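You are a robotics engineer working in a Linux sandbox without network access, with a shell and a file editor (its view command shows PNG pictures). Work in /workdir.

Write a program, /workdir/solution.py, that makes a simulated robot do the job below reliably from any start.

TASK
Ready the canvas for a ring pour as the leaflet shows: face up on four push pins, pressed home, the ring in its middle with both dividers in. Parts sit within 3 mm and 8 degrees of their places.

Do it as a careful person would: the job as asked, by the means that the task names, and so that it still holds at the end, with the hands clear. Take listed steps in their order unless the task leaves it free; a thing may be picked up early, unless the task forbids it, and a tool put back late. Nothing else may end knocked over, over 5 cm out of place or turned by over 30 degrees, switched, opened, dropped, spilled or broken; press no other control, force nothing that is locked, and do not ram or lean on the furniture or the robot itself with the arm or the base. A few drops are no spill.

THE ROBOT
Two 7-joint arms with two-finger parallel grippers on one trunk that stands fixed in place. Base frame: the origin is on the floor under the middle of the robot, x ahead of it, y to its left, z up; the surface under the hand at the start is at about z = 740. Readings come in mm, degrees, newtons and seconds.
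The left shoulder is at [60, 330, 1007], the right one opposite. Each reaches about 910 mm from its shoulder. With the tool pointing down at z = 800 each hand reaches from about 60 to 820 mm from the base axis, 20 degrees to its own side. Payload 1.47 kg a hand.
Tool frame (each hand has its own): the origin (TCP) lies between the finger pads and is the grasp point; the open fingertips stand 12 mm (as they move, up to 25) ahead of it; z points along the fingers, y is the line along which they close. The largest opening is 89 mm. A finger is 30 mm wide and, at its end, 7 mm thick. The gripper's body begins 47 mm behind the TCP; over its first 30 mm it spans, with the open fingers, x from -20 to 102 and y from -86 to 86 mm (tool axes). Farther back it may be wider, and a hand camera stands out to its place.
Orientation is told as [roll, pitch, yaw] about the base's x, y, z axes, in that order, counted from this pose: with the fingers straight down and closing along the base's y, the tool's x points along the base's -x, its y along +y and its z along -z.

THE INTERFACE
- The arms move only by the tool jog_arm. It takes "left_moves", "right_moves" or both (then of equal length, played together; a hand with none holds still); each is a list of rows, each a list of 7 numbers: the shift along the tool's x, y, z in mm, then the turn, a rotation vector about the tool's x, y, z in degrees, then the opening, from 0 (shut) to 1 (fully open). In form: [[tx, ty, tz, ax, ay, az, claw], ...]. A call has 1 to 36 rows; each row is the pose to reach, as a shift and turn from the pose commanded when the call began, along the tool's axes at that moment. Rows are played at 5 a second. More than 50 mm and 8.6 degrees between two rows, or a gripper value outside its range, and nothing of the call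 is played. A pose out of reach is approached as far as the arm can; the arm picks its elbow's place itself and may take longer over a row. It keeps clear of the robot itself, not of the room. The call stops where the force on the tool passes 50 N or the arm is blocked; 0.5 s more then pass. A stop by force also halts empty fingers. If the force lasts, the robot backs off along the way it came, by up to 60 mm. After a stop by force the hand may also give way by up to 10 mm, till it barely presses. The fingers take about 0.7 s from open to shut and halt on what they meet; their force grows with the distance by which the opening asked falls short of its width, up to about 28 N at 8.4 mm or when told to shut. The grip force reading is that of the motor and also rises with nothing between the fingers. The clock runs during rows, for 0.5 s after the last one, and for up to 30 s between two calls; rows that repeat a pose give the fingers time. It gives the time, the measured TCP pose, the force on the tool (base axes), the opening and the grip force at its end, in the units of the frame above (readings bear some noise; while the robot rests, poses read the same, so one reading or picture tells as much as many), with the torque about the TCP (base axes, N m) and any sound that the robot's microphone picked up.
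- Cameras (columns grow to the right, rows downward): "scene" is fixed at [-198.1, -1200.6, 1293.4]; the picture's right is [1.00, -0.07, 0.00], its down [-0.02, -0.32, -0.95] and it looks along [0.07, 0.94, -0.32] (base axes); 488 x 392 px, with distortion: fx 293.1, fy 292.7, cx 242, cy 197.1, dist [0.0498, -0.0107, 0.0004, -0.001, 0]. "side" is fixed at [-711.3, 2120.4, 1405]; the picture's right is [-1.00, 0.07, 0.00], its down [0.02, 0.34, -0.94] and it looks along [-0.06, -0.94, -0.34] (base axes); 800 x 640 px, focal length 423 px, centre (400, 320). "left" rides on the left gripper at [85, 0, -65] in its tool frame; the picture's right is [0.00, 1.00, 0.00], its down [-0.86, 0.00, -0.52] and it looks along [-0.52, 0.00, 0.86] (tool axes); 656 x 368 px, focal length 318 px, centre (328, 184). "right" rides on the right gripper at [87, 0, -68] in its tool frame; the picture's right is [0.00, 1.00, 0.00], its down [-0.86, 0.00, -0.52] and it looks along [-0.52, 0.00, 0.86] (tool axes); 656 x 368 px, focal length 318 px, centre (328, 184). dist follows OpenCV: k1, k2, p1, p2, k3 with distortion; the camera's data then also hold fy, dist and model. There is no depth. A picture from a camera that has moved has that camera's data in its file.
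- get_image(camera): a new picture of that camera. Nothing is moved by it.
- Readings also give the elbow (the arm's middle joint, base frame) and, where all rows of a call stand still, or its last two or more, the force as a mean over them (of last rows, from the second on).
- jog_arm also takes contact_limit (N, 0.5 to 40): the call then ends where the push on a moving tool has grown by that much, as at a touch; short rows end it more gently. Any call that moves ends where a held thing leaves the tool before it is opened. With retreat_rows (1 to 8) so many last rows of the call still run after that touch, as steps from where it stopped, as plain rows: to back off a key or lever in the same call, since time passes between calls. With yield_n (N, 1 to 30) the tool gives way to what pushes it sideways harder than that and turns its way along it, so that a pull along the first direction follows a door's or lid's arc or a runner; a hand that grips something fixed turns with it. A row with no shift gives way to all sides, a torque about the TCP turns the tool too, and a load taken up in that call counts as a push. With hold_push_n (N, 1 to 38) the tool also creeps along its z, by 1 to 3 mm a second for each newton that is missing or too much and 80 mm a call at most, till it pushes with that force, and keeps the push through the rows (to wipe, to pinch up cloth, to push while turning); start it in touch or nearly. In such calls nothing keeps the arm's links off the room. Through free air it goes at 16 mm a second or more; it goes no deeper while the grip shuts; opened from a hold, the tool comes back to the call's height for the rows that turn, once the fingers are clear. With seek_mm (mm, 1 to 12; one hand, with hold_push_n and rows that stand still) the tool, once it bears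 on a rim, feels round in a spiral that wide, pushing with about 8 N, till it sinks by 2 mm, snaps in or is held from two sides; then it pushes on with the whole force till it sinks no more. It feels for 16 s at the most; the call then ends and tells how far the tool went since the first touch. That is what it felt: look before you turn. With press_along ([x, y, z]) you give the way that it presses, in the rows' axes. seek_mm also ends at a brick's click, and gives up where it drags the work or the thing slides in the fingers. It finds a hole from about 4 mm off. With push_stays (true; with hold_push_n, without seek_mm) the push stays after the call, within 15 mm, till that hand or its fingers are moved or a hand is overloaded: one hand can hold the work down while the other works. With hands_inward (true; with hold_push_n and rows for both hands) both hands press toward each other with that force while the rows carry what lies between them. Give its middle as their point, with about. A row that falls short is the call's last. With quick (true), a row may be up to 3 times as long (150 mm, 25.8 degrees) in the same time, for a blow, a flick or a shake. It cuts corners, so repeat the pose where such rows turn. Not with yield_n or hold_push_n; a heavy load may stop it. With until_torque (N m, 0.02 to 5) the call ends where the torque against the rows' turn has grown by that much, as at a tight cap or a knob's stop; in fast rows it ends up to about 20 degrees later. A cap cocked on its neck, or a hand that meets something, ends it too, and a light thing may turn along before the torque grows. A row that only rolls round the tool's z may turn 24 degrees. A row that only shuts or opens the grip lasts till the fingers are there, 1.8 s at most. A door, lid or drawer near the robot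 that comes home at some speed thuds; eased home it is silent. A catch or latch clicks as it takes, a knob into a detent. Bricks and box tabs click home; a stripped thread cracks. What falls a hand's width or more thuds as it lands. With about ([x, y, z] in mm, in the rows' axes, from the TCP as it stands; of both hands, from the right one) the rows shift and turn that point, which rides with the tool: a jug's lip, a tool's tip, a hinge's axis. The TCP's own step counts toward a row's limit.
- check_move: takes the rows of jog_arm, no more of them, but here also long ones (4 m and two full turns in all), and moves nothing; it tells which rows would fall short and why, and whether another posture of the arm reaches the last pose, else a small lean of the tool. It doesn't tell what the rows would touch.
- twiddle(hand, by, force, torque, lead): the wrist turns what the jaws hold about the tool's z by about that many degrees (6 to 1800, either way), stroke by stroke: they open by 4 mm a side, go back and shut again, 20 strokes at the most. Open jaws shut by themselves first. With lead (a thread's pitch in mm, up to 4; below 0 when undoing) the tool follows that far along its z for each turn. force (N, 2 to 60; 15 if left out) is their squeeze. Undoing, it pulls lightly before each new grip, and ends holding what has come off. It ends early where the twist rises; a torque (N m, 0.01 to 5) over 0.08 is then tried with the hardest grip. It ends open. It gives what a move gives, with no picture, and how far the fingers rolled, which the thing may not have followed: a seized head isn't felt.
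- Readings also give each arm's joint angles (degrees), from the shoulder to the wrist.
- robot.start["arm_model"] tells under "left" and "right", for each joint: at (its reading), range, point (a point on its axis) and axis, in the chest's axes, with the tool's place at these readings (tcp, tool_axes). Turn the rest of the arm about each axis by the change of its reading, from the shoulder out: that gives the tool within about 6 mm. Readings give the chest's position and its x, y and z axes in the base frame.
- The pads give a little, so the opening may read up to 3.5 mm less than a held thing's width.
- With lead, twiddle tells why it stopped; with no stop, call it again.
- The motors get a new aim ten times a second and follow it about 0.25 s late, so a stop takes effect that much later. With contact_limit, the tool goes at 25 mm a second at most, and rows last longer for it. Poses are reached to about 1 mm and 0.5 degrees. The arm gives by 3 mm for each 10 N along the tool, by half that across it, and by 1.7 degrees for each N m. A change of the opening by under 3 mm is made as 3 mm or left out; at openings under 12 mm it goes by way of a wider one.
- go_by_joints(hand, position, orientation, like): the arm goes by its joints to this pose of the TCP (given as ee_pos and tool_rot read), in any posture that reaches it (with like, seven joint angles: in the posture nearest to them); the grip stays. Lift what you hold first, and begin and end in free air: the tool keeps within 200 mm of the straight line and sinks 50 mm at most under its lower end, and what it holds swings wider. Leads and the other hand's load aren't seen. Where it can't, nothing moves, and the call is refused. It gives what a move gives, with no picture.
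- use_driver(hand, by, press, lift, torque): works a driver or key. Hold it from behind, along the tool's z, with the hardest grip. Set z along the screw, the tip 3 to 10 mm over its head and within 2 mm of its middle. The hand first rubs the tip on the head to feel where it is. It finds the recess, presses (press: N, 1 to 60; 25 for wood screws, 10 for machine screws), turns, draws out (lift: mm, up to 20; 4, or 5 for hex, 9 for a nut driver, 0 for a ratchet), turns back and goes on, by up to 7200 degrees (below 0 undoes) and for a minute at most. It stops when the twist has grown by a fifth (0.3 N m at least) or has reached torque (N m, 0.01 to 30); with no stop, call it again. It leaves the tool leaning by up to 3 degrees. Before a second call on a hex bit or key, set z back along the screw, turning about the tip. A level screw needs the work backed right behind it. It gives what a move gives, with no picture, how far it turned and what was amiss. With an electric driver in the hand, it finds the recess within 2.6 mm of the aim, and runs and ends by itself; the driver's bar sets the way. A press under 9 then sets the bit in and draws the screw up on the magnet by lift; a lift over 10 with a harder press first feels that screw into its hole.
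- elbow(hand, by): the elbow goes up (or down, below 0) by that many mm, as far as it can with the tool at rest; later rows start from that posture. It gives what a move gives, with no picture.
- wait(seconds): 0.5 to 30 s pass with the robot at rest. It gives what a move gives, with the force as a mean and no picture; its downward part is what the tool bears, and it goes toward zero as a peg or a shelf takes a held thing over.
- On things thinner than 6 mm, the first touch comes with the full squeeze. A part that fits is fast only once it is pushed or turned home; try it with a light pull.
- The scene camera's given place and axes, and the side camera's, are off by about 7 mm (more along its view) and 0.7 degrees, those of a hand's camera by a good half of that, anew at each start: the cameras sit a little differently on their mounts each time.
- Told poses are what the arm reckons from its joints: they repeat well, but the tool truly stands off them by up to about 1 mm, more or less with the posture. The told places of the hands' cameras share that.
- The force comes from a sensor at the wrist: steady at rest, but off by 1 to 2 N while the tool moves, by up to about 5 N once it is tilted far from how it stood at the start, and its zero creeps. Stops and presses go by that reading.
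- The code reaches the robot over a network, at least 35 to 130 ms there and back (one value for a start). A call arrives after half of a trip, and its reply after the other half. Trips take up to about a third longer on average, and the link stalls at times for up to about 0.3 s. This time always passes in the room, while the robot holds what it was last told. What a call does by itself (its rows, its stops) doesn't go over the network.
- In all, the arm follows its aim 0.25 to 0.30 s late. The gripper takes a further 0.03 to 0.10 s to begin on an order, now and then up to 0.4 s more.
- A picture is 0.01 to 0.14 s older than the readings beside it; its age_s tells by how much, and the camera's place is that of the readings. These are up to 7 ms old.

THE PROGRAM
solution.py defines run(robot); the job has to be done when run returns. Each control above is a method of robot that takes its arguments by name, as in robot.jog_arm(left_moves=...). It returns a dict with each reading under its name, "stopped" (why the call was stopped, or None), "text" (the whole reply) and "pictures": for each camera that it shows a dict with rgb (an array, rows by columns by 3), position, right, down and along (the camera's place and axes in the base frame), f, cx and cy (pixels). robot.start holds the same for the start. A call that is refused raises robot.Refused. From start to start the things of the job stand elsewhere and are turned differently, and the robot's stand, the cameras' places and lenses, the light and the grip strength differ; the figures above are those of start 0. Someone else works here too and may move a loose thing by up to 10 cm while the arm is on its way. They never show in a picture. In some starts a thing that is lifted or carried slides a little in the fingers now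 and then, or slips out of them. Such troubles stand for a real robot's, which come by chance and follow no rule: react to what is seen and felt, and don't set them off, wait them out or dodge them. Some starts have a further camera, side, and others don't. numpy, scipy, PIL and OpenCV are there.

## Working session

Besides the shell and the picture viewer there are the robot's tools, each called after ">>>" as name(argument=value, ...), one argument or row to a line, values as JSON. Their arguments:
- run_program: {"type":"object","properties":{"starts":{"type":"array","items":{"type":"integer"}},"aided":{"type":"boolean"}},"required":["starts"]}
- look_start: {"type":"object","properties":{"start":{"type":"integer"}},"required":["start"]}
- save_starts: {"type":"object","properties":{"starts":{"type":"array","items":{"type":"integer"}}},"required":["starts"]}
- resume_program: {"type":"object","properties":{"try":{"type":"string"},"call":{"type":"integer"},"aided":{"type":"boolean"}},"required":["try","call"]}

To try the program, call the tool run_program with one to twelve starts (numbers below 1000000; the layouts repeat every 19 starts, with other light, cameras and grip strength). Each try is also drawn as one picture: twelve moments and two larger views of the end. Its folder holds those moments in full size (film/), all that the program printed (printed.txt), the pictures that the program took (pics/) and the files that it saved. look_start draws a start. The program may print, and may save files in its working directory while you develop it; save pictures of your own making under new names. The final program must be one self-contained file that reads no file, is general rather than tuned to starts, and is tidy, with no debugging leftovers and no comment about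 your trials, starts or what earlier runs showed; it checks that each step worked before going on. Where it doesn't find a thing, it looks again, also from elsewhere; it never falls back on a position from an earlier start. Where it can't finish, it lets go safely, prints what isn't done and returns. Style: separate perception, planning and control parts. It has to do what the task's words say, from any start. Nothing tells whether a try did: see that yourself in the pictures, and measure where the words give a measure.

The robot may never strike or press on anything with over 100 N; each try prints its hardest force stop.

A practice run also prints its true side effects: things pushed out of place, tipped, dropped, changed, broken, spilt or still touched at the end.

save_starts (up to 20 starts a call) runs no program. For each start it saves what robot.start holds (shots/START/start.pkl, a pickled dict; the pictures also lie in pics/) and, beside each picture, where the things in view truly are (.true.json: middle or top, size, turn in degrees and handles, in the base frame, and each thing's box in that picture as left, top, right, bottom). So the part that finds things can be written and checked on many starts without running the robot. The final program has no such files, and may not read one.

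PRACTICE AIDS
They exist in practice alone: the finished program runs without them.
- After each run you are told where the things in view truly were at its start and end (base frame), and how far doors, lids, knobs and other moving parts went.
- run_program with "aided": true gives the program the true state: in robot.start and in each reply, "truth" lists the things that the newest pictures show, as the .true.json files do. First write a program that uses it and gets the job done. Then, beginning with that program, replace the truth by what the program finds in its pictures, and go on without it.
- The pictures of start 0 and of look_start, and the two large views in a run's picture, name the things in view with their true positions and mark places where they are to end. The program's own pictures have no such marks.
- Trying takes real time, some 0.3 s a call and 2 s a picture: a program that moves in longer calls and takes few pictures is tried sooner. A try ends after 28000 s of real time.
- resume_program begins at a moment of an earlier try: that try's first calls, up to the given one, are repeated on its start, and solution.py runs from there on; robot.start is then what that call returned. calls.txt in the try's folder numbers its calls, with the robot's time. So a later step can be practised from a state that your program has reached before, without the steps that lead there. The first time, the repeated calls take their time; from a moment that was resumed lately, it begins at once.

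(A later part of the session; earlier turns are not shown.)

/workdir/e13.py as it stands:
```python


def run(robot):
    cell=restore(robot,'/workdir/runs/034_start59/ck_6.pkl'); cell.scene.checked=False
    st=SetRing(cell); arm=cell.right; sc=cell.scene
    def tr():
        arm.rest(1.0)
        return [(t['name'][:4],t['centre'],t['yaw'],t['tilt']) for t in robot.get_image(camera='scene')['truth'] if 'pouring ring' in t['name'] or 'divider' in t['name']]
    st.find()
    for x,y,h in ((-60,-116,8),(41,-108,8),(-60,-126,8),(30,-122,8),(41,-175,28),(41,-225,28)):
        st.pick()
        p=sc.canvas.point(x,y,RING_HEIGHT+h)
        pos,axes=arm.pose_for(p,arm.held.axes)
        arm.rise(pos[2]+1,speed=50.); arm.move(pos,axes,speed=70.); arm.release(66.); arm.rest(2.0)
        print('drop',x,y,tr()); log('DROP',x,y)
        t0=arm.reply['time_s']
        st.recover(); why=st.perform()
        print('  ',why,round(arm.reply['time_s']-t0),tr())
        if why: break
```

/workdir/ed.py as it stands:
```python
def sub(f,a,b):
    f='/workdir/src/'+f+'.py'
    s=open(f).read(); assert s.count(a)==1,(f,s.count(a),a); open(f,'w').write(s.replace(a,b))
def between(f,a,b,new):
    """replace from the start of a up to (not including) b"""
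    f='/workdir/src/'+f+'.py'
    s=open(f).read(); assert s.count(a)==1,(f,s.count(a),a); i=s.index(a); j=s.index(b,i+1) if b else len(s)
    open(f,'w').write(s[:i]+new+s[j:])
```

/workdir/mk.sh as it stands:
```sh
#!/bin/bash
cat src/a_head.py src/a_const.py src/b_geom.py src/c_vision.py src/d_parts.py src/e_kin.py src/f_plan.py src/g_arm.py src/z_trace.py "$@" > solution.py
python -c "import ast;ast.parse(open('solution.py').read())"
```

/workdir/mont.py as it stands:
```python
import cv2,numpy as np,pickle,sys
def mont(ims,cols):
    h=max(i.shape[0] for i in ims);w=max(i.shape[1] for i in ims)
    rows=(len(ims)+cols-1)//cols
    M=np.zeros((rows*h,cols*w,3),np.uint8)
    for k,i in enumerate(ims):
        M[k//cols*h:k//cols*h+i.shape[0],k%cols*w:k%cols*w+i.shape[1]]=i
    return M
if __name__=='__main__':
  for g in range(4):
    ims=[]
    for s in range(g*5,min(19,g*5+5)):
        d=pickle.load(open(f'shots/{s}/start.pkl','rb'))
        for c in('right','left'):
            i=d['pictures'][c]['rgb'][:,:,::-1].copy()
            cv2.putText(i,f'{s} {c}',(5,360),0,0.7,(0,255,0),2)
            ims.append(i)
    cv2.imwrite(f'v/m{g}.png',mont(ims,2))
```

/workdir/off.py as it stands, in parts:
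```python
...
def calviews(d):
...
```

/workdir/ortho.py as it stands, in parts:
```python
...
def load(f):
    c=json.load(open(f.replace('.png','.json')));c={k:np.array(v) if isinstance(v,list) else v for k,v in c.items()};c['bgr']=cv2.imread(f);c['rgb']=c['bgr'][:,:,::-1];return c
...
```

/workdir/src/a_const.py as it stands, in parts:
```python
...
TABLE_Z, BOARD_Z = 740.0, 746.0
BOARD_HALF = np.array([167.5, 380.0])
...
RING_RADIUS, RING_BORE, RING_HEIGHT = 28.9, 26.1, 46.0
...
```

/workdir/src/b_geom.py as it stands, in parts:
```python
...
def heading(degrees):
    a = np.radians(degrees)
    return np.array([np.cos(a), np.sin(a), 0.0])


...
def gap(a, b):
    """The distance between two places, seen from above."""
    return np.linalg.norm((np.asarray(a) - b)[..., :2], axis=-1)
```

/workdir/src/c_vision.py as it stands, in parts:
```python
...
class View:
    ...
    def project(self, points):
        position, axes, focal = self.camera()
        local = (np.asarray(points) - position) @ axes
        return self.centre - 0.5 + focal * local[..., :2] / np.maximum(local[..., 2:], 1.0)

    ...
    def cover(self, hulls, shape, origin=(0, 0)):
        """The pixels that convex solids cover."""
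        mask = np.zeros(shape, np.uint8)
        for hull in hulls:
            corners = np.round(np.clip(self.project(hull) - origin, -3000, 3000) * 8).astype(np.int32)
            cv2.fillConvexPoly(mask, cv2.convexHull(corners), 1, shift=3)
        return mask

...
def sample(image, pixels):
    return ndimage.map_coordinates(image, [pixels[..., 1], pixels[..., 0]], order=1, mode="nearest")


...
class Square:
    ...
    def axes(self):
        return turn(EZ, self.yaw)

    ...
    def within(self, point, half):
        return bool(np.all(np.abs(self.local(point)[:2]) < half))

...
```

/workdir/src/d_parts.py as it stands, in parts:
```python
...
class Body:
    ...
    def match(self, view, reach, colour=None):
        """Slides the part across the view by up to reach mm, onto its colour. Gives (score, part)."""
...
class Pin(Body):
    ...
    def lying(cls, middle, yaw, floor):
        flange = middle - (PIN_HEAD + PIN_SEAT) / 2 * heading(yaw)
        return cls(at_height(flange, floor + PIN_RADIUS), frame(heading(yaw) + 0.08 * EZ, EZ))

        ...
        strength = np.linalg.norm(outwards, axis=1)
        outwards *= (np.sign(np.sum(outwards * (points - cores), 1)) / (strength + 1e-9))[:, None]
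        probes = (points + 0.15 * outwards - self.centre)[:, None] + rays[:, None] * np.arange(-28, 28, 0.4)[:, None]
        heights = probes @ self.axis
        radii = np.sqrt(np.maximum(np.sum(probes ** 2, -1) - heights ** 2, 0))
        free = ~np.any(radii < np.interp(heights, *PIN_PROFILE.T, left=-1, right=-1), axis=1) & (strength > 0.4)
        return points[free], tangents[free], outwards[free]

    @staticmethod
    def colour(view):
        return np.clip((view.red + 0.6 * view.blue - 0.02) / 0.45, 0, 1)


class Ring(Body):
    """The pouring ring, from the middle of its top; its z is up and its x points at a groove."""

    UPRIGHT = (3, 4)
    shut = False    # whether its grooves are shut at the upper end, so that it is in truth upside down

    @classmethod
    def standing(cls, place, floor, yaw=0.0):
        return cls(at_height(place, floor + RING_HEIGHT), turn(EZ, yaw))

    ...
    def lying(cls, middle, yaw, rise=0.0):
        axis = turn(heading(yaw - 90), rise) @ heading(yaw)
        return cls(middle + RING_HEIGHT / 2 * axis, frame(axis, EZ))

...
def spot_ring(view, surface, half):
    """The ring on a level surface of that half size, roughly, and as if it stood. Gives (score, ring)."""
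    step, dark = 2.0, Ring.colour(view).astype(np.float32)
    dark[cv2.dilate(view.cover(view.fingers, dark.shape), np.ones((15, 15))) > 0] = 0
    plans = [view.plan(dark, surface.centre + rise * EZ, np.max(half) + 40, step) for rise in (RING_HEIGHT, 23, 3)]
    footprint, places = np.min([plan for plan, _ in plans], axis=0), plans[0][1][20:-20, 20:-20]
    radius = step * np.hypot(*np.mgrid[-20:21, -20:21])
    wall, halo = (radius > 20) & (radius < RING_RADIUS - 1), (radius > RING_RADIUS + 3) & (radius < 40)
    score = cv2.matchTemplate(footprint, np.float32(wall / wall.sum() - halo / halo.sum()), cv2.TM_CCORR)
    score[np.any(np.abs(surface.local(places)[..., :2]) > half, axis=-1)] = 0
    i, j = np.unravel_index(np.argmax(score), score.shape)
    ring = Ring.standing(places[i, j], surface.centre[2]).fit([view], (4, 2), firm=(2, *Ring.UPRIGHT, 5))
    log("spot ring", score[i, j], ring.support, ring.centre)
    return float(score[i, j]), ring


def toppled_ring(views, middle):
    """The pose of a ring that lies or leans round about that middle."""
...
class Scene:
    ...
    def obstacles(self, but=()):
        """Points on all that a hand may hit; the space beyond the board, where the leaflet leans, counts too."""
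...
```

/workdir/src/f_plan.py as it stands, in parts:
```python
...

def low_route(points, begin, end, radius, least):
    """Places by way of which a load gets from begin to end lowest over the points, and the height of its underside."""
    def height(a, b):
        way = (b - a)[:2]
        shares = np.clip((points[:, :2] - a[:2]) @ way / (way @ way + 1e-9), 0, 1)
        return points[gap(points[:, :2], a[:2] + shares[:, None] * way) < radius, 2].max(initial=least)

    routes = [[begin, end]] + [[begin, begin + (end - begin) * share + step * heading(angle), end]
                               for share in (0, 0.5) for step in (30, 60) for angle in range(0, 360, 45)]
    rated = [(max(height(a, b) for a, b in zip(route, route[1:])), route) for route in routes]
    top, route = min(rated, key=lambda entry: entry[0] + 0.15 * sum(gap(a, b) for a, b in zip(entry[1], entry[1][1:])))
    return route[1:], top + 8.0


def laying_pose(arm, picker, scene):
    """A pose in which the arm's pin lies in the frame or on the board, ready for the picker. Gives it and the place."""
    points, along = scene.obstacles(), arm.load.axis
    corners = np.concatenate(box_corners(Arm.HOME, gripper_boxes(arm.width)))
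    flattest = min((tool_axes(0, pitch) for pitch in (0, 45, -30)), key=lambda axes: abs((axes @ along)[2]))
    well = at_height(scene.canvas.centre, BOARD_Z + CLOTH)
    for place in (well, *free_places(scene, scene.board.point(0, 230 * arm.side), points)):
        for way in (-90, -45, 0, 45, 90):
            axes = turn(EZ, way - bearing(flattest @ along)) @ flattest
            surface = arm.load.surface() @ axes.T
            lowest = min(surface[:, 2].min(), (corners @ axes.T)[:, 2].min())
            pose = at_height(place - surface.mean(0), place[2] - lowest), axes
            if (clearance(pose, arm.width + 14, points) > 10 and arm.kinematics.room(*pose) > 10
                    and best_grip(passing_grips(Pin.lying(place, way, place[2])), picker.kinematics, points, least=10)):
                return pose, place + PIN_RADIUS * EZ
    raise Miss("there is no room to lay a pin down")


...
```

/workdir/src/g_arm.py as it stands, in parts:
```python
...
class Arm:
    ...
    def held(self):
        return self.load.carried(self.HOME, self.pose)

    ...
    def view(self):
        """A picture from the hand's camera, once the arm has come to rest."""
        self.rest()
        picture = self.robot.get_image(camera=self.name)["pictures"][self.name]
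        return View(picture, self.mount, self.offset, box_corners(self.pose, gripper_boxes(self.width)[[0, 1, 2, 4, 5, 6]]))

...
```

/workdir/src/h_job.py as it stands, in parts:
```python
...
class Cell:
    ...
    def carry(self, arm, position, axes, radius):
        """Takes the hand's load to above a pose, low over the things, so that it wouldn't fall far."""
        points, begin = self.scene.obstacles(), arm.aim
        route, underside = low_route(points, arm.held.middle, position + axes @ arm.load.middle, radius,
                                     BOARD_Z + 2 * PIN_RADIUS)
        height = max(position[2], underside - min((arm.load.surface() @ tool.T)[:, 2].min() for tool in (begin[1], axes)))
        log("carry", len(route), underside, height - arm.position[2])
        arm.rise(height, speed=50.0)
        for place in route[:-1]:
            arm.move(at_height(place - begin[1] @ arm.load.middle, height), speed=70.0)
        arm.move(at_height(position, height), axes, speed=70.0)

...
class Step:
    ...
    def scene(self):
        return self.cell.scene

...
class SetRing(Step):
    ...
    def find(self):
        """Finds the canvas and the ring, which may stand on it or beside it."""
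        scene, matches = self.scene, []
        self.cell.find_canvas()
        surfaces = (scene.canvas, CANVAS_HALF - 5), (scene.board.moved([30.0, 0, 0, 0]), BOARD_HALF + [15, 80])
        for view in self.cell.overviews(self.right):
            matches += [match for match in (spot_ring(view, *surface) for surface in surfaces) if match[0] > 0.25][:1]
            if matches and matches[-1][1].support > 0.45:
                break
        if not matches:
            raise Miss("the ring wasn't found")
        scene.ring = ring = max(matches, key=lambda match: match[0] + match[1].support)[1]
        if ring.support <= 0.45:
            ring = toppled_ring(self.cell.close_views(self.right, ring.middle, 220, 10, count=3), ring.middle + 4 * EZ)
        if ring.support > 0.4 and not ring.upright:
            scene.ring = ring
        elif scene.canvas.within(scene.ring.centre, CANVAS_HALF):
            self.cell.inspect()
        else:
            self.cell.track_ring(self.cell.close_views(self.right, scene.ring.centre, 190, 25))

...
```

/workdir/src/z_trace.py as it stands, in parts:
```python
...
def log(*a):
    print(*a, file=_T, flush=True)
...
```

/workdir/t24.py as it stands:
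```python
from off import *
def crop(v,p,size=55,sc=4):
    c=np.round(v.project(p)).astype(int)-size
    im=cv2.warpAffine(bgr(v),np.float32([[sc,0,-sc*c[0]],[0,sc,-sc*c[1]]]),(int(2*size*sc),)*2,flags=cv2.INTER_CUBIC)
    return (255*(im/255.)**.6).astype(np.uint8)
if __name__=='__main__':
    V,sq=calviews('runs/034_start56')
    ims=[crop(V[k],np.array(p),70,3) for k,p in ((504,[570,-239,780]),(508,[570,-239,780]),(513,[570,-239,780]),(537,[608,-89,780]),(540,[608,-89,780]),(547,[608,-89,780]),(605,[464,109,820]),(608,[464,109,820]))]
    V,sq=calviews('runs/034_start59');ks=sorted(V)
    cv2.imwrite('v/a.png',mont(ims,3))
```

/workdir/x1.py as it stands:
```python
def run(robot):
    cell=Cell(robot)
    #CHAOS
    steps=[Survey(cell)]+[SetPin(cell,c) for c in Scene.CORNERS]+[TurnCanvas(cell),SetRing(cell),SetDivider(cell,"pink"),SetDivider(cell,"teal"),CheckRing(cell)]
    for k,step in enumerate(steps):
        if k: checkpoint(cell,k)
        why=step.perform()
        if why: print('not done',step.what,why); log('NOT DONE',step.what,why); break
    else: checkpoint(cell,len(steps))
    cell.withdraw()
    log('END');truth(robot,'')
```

View /workdir/v/a.png

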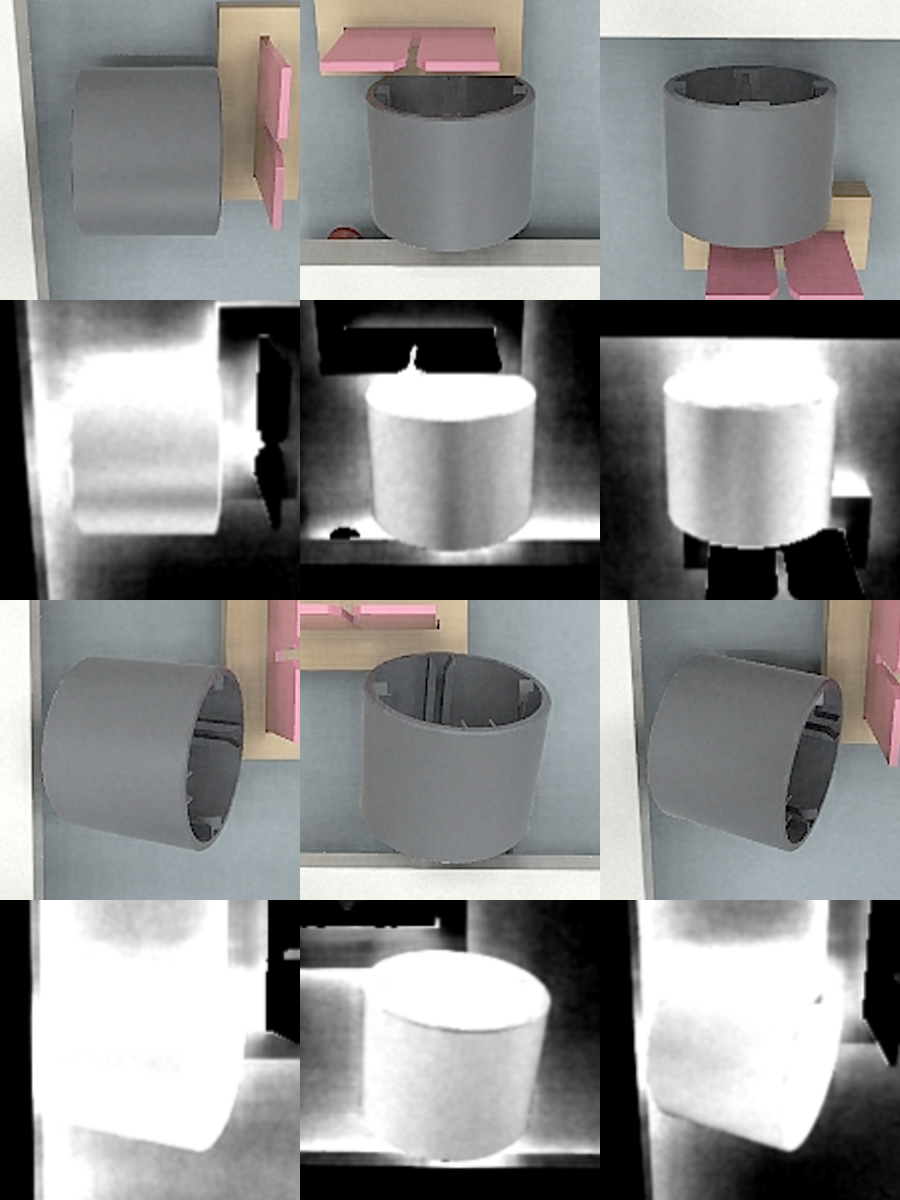

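```bash
cd /workdir && cat > t30.py <<'E'
from t24 import *
import off
def colour(self,view):
    hues = cv2.GaussianBlur(np.dstack([view.red, view.blue]), (0, 0), 1.0)
    own = np.median(hues[view.cover([self.middle + 12 * np.r_[np.eye(3), -np.eye(3)]], view.red.shape) > 0], axis=0)
    return np.exp(-np.sum(((hues - own) / [0.055, 0.12]) ** 2, -1)) * np.minimum(2 * dark(view) + 0.3, 1)
dark=Ring.colour
d='runs/038_start59'
V,sq=calviews(d); V2,_=calviews('runs/036_start59'); V3,_=calviews('runs/034_start56')
sets=[([V[k] for k in (668,671,675)],[502,-110,775],[500,-123,773]),([V[k] for k in (1559,1562,1566)],[482,-107,781],[478,-110,773]),([V2[k] for k in (510,513,517)],[400,-128,775],[398,-135,773])]
ims=[]
for vs,p,g in sets:
    p=np.array(p,float); r=Ring.lying(np.array(g,float),0)
    for v in vs:
        c=v.project(p); print([np.median(cv2.getRectSubPix(np.float32(a),(15,15),tuple(map(float,c)))).round(3) for a in (v.red,v.blue)],end=' ')
        c=v.project(np.array([440,-150,746.])); print([np.median(cv2.getRectSubPix(np.float32(a),(15,15),tuple(map(float,c)))).round(3) for a in (v.red,v.blue)])
    ims+=[cv2.resize(cv2.cvtColor(np.uint8(255*cv2.getRectSubPix(np.float32(colour(r,v)),(150,150),tuple(map(float,v.project(p))))),8),None,fx=2,fy=2) for v in vs]
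    Ring.colour=colour; t=time.time()
    r=toppled_ring(vs,np.array(g,float)); print(r.middle,r.axes[:,2],r.support,time.time()-t,[r.match(v,12)[0] for v in vs])
cv2.imwrite('v/a.png',mont(ims,3))
E
python t30.py
```

```text
[np.float32(-0.034), np.float32(0.104)] [np.float32(-0.107), np.float32(0.123)]
[np.float32(-0.035), np.float32(0.106)] [np.float32(-0.109), np.float32(0.122)]
[np.float32(-0.04), np.float32(0.109)] [np.float32(-0.108), np.float32(0.122)]
[ 501.59 -109.72  774.78] [-0.01 -1.    0.  ] 0.4994621931098695 4.040417194366455 [0.8776864409446716, 0.7774850726127625, 0.8353304266929626]
[np.float32(-0.034), np.float32(0.097)] [np.float32(-0.106), np.float32(0.121)]
[np.float32(-0.07), np.float32(0.105)] [np.float32(-0.105), np.float32(0.121)]
[np.float32(-0.036), np.float32(0.107)] [np.float32(-0.107), np.float32(0.122)]
[ 482.14 -106.93  780.67] [-0.09 -0.91  0.41] 0.5499783645427118 3.909003496170044 [0.8165119290351868, 0.7151160836219788, 0.8583837151527405]
[np.float32(-0.038), np.float32(0.105)] [np.float32(-0.106), np.float32(0.118)]
[np.float32(-0.038), np.float32(0.109)] [np.float32(-0.104), np.float32(0.12)]
[np.float32(-0.037), np.float32(0.108)] [np.float32(-0.102), np.float32(0.118)]
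[ 399.64 -127.77  774.57] [-0.01 -1.    0.  ] 0.6945137418966936 4.303360939025879 [0.8963714838027954, 0.8798595666885376, 0.870287299156189]
```

View /workdir/v/a.png

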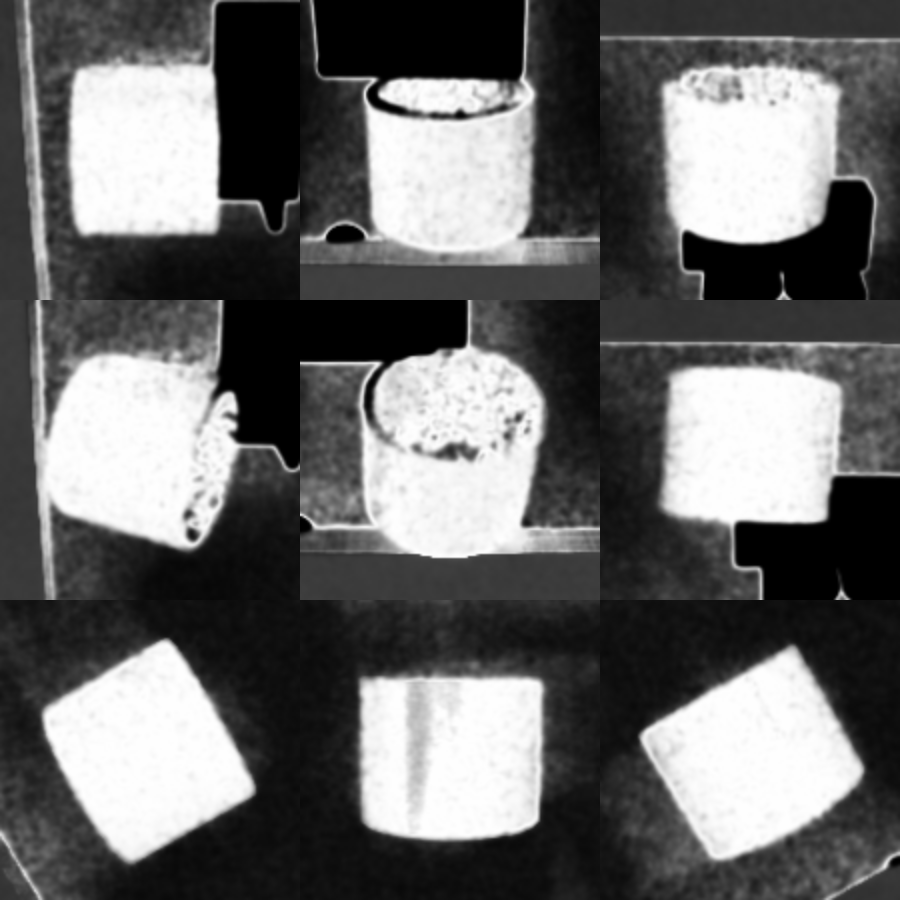

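```bash
cd /workdir && python - <<'E'
from ed import *
sub('d_parts','''    @staticmethod
    def colour(view):
        shade = np.log((cv2.GaussianBlur(view.grey, (0, 0), 0.7) + 8) / (np.percentile(view.grey, 70) + 8))
        return np.clip(-0.3 - 1.6 * shade, 0, 1) * (np.abs(view.red) < 0.3)
''','''    @staticmethod
    def darkness(view):
        shade = np.log((cv2.GaussianBlur(view.grey, (0, 0), 0.7) + 8) / (np.percentile(view.grey, 70) + 8))
        return np.clip(-0.3 - 1.6 * shade, 0, 1) * (np.abs(view.red) < 0.3)

    def colour(self, view):
        """How dark the pixels are; for a toppled ring, which may lie in deep shade, how like its middle in hue."""
        if self.axes[2, 2] > 0.99:
            return self.darkness(view)
        hues = cv2.GaussianBlur(np.dstack([view.red, view.blue]), (0, 0), 1.0)
        pixels = view.project(self.middle) + np.mgrid[-12:13, -12:13].T
        own = [np.median(sample(hue, pixels)) for hue in (view.red, view.blue)]
        return np.exp(-np.sum(((hues - own) / [0.055, 0.12]) ** 2, -1)) * np.minimum(2 * self.darkness(view) + 0.3, 1)
''')
sub('d_parts','''Ring.colour(view).astype''','''Ring.darkness(view).astype''')
sub('h_job','''        if ring.support > 0.4 and not ring.upright:''','''        if ring.support > 0.33 and not ring.upright:''')
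E
sed -i 's/for x,y,h in .*/for x,y,h in ((30,-122,8),(41,-175,28),(41,-225,28),(0,0,0),(70,-112,8)):/; s/^        st.pick()$/        if not h:\n            st.tip(); st.find(); st.tip(); print("tipped",tr()); st.recover(); print(st.perform(),tr()); continue\n        st.pick()/' e13.py; ./mk.sh src/h_job.py e13.py
```

```text
(no output)
```

>>> resume_program(
  try="034_start59",
  call=418,
  aided=true,
)

```text
start 59: the program ran to its end; ended at 2208 s after 950 calls; force stops 0; side effects: none; picture: runs/039_start59/film.png
truly, at the start (base frame, mm): primed canvas middle [472.0, 40.0, 755.0], turned -90.0 degrees; pouring ring middle [364.0, -225.0, 769.0], turned 98.0 degrees; pink divider middle [513.0, -150.0, 776.0], turned 0.0 degrees; teal divider middle [513.0, -220.0, 776.0], turned 0.0 degrees; push pin middle [535.0, 197.0, 755.0], turned 20.0 degrees; push pin middle [433.0, 385.0, 755.0], turned 95.0 degrees; push pin middle [294.0, 116.0, 755.0], turned 167.0 degrees; push pin middle [340.0, 59.0, 755.0], turned -112.0 degrees; canvas work board middle [450.0, 40.0, 751.0], turned -90.0 degrees; leaflet middle [757.0, 36.0, 873.0], turned -81.0 degrees
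truly, at the end (base frame, mm): primed canvas middle [462.0, 32.0, 777.0], turned -90.0 degrees; pouring ring middle [461.0, 33.0, 809.0], turned -1.0 degrees; pink divider middle [514.0, -149.0, 776.0], turned 0.0 degrees; teal divider middle [513.0, -219.0, 776.0], turned 0.0 degrees; push pin middle [375.0, -54.0, 762.0], turned -119.0 degrees; push pin middle [376.0, 119.0, 762.0], turned 89.0 degrees; canvas work board middle [450.0, 40.0, 751.0], turned -90.0 degrees; leaflet middle [757.0, 36.0, 873.0], turned -81.0 degrees
truly, parts that move: teal mailer left inner wall turns from 90 (shut) to 0 (open) degrees: 0 at the start, 0 to 0 on the way, 0 at the end; teal mailer left wall top turns from 90 (shut) to 0 (open) degrees: 0 at the start, 0 to 0 on the way, 0 at the end
drop 30 -122 [('pour', [491.0, -92.0, 806.0], 99.0, 11), ('pink', [513.0, -150.0, 776.0], 0.0, 0), ('teal', [513.0, -220.0, 776.0], 0.0, 0)]
   None 203 [('pour', [462.0, 33.0, 809.0], -1.0, 0), ('pink', [513.0, -150.0, 776.0], 0.0, 0), ('teal', [513.0, -220.0, 776.0], 0.0, 0)]
drop 41 -175 [('pour', [368.0, -143.0, 769.0], 178.0, 180), ('pink', [514.0, -149.0, 776.0], 0.0, 0), ('teal', [513.0, -220.0, 776.0], 0.0, 0)]
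   None 221 [('pour', [462.0, 32.0, 809.0], -90.0, 0), ('pink', [514.0, -149.0, 776.0], 0.0, 0), ('teal', [513.0, -220.0, 776.0], 0.0, 0)]
drop 41 -225 [('pour', [501.0, -189.0, 783.0], -81.0, 63), ('pink', [514.0, -149.0, 776.0], 0.0, 0), ('teal', [513.0, -222.0, 776.0], 0.0, 4)]
   None 503 [('pour', [462.0, 33.0, 809.0], 0.0, 0), ('pink', [514.0, -149.0, 776.0], 0.0, 0), ('teal', [513.0, -219.0, 776.0], 0.0, 0)]
tipped [('pour', [462.0, 34.0, 809.0], 87.0, 180), ('pink', [514.0, -149.0, 776.0], 0.0, 0), ('teal', [513.0, -219.0, 776.0], 0.0, 0)]
None [('pour', [462.0, 32.0, 809.0], -1.0, 0), ('pink', [514.0, -149.0, 776.0], 0.0, 0), ('teal', [513.0, -219.0, 776.0], 0.0, 0)]
drop 70 -112 [('pour', [530.0, -84.0, 808.0], -1.0, 6), ('pink', [514.0, -149.0, 776.0], 0.0, 0), ('teal', [513.0, -219.0, 776.0], 0.0, 0)]
   None 214 [('pour', [461.0, 33.0, 809.0], -1.0, 0), ('pink', [514.0, -149.0, 776.0], 0.0, 0), ('teal', [513.0, -219.0, 776.0], 0.0, 0)]
```

```bash
cd /workdir && python - <<'E'
from ed import *
between('f_plan','''def low_route(points, begin, end, radius, least):''','''def laying_pose''','''def low_route(scene, begin, end, radius):
    """Places by way of which a load gets from begin to end lowest over the things, and the height of its underside."""
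    points = scene.obstacles()

    def height(a, b):
        way = (b - a)[:2]
        shares = np.clip((points[:, :2] - a[:2]) @ way / (way @ way + 1e-9), 0, 1)
        return points[gap(points[:, :2], a[:2] + shares[:, None] * way) < radius, 2].max(initial=BOARD_Z + 2 * PIN_RADIUS)

    def cost(route):
        top = max(map(height, route, route[1:]))
        return top + 2 * max(top - BOARD_Z - RING_HEIGHT, 0) + 0.15 * sum(map(gap, route, route[1:]))

    corners = [begin + (end - begin) * share + step * heading(angle)
               for share in (0, 0.5) for step in (30, 60, 100, 150) for angle in range(0, 360, 45)]
    routes = [[begin, end]] + [[begin, corner, end] for corner in corners if scene.board.within(corner, BOARD_HALF - 35)]
    route = min(routes, key=cost)
    return route[1:], max(map(height, route, route[1:])) + 8.0


''')
sub('h_job','''        points, begin = self.scene.obstacles(), arm.aim
        route, underside = low_route(points, arm.held.middle, position + axes @ arm.load.middle, radius,
                                     BOARD_Z + 2 * PIN_RADIUS)
''','''        begin = arm.aim
        route, underside = low_route(self.scene, arm.held.middle, position + axes @ arm.load.middle, radius)
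''')
E
./mk.sh src/h_job.py x1.py; cat sm.py
```

```text
import sys,glob,re,numpy as np
def tr(l):
    m=re.match(r'\s+TRUTH (.*?) \[(.*?)\] (\S+) (\S+) \[(.*?)\]',l);return m[1],np.array(eval(m[2])),float(m[3]),float(m[4])
KEY={'Pin':'push pin','Body':'primed canvas','Ring':'pouring ring','pink':'pink divider','teal':'teal divider'}
for d in sorted(glob.glob(f'/workdir/runs/{sys.argv[1]}*'),key=lambda d:int(d.split('start')[-1])):
    L=open(d+'/trace.txt').read().split('\n');out=[];t=0;kind=None;home=None
    for i,l in enumerate(L):
        if l.startswith('  ['): t=float(l[3:l.index(']')])
        if l.startswith('CHAOS'): kind=l.split()[1]
        if l.startswith('MISS'):
            s=f"{t:.0f} "
            if kind:
                s+='*'+kind
                if kind!='Pin':
                    T={a[0]:a for a in [tr(x) for x in L[i+1:i+16] if 'TRUTH' in x][::-1]};c=T.get('primed canvas');k=T.get(KEY[kind])
                    if k and c: s+=f" {(k[1]-(c[1]*[1,1,0] if kind!='Body' else 0)).astype(int).tolist()} y{k[2]:.0f} t{k[3]:.0f}".replace(', ',',')
            else: s+=l[5:].replace('the ','').replace('what ','')
            out.append(s);kind=None
        if l.startswith('NOT DONE'): out.append(l)
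    res='no end'
    if 'END' in L:
        T={a[0]:a for a in map(tr,[x for x in L[L.index('END'):] if 'TRUTH' in x])}
        try:
            c,r,p,q=(T[KEY[k]] for k in ('Body','Ring','pink','teal'))
            w=lambda a:(a+45)%90-45
            res=f"ring {np.linalg.norm((r[1]-c[1])[:2]):.1f} {w(r[2]-c[2]):.0f} z {c[1][2]:.0f} {r[1][2]:.0f} {p[1][2]:.0f} {q[1][2]:.0f} tilt {c[3]:.0f} {r[3]:.0f} yaw {(p[2]-c[2])%180:.0f} {(q[2]-c[2])%180:.0f}"
        except KeyError as e: res='missing '+str(e)
    print(d.split('/')[-1],f'{t:.0f}s',res,'\n    '+' | '.join(out) if out else '')
```

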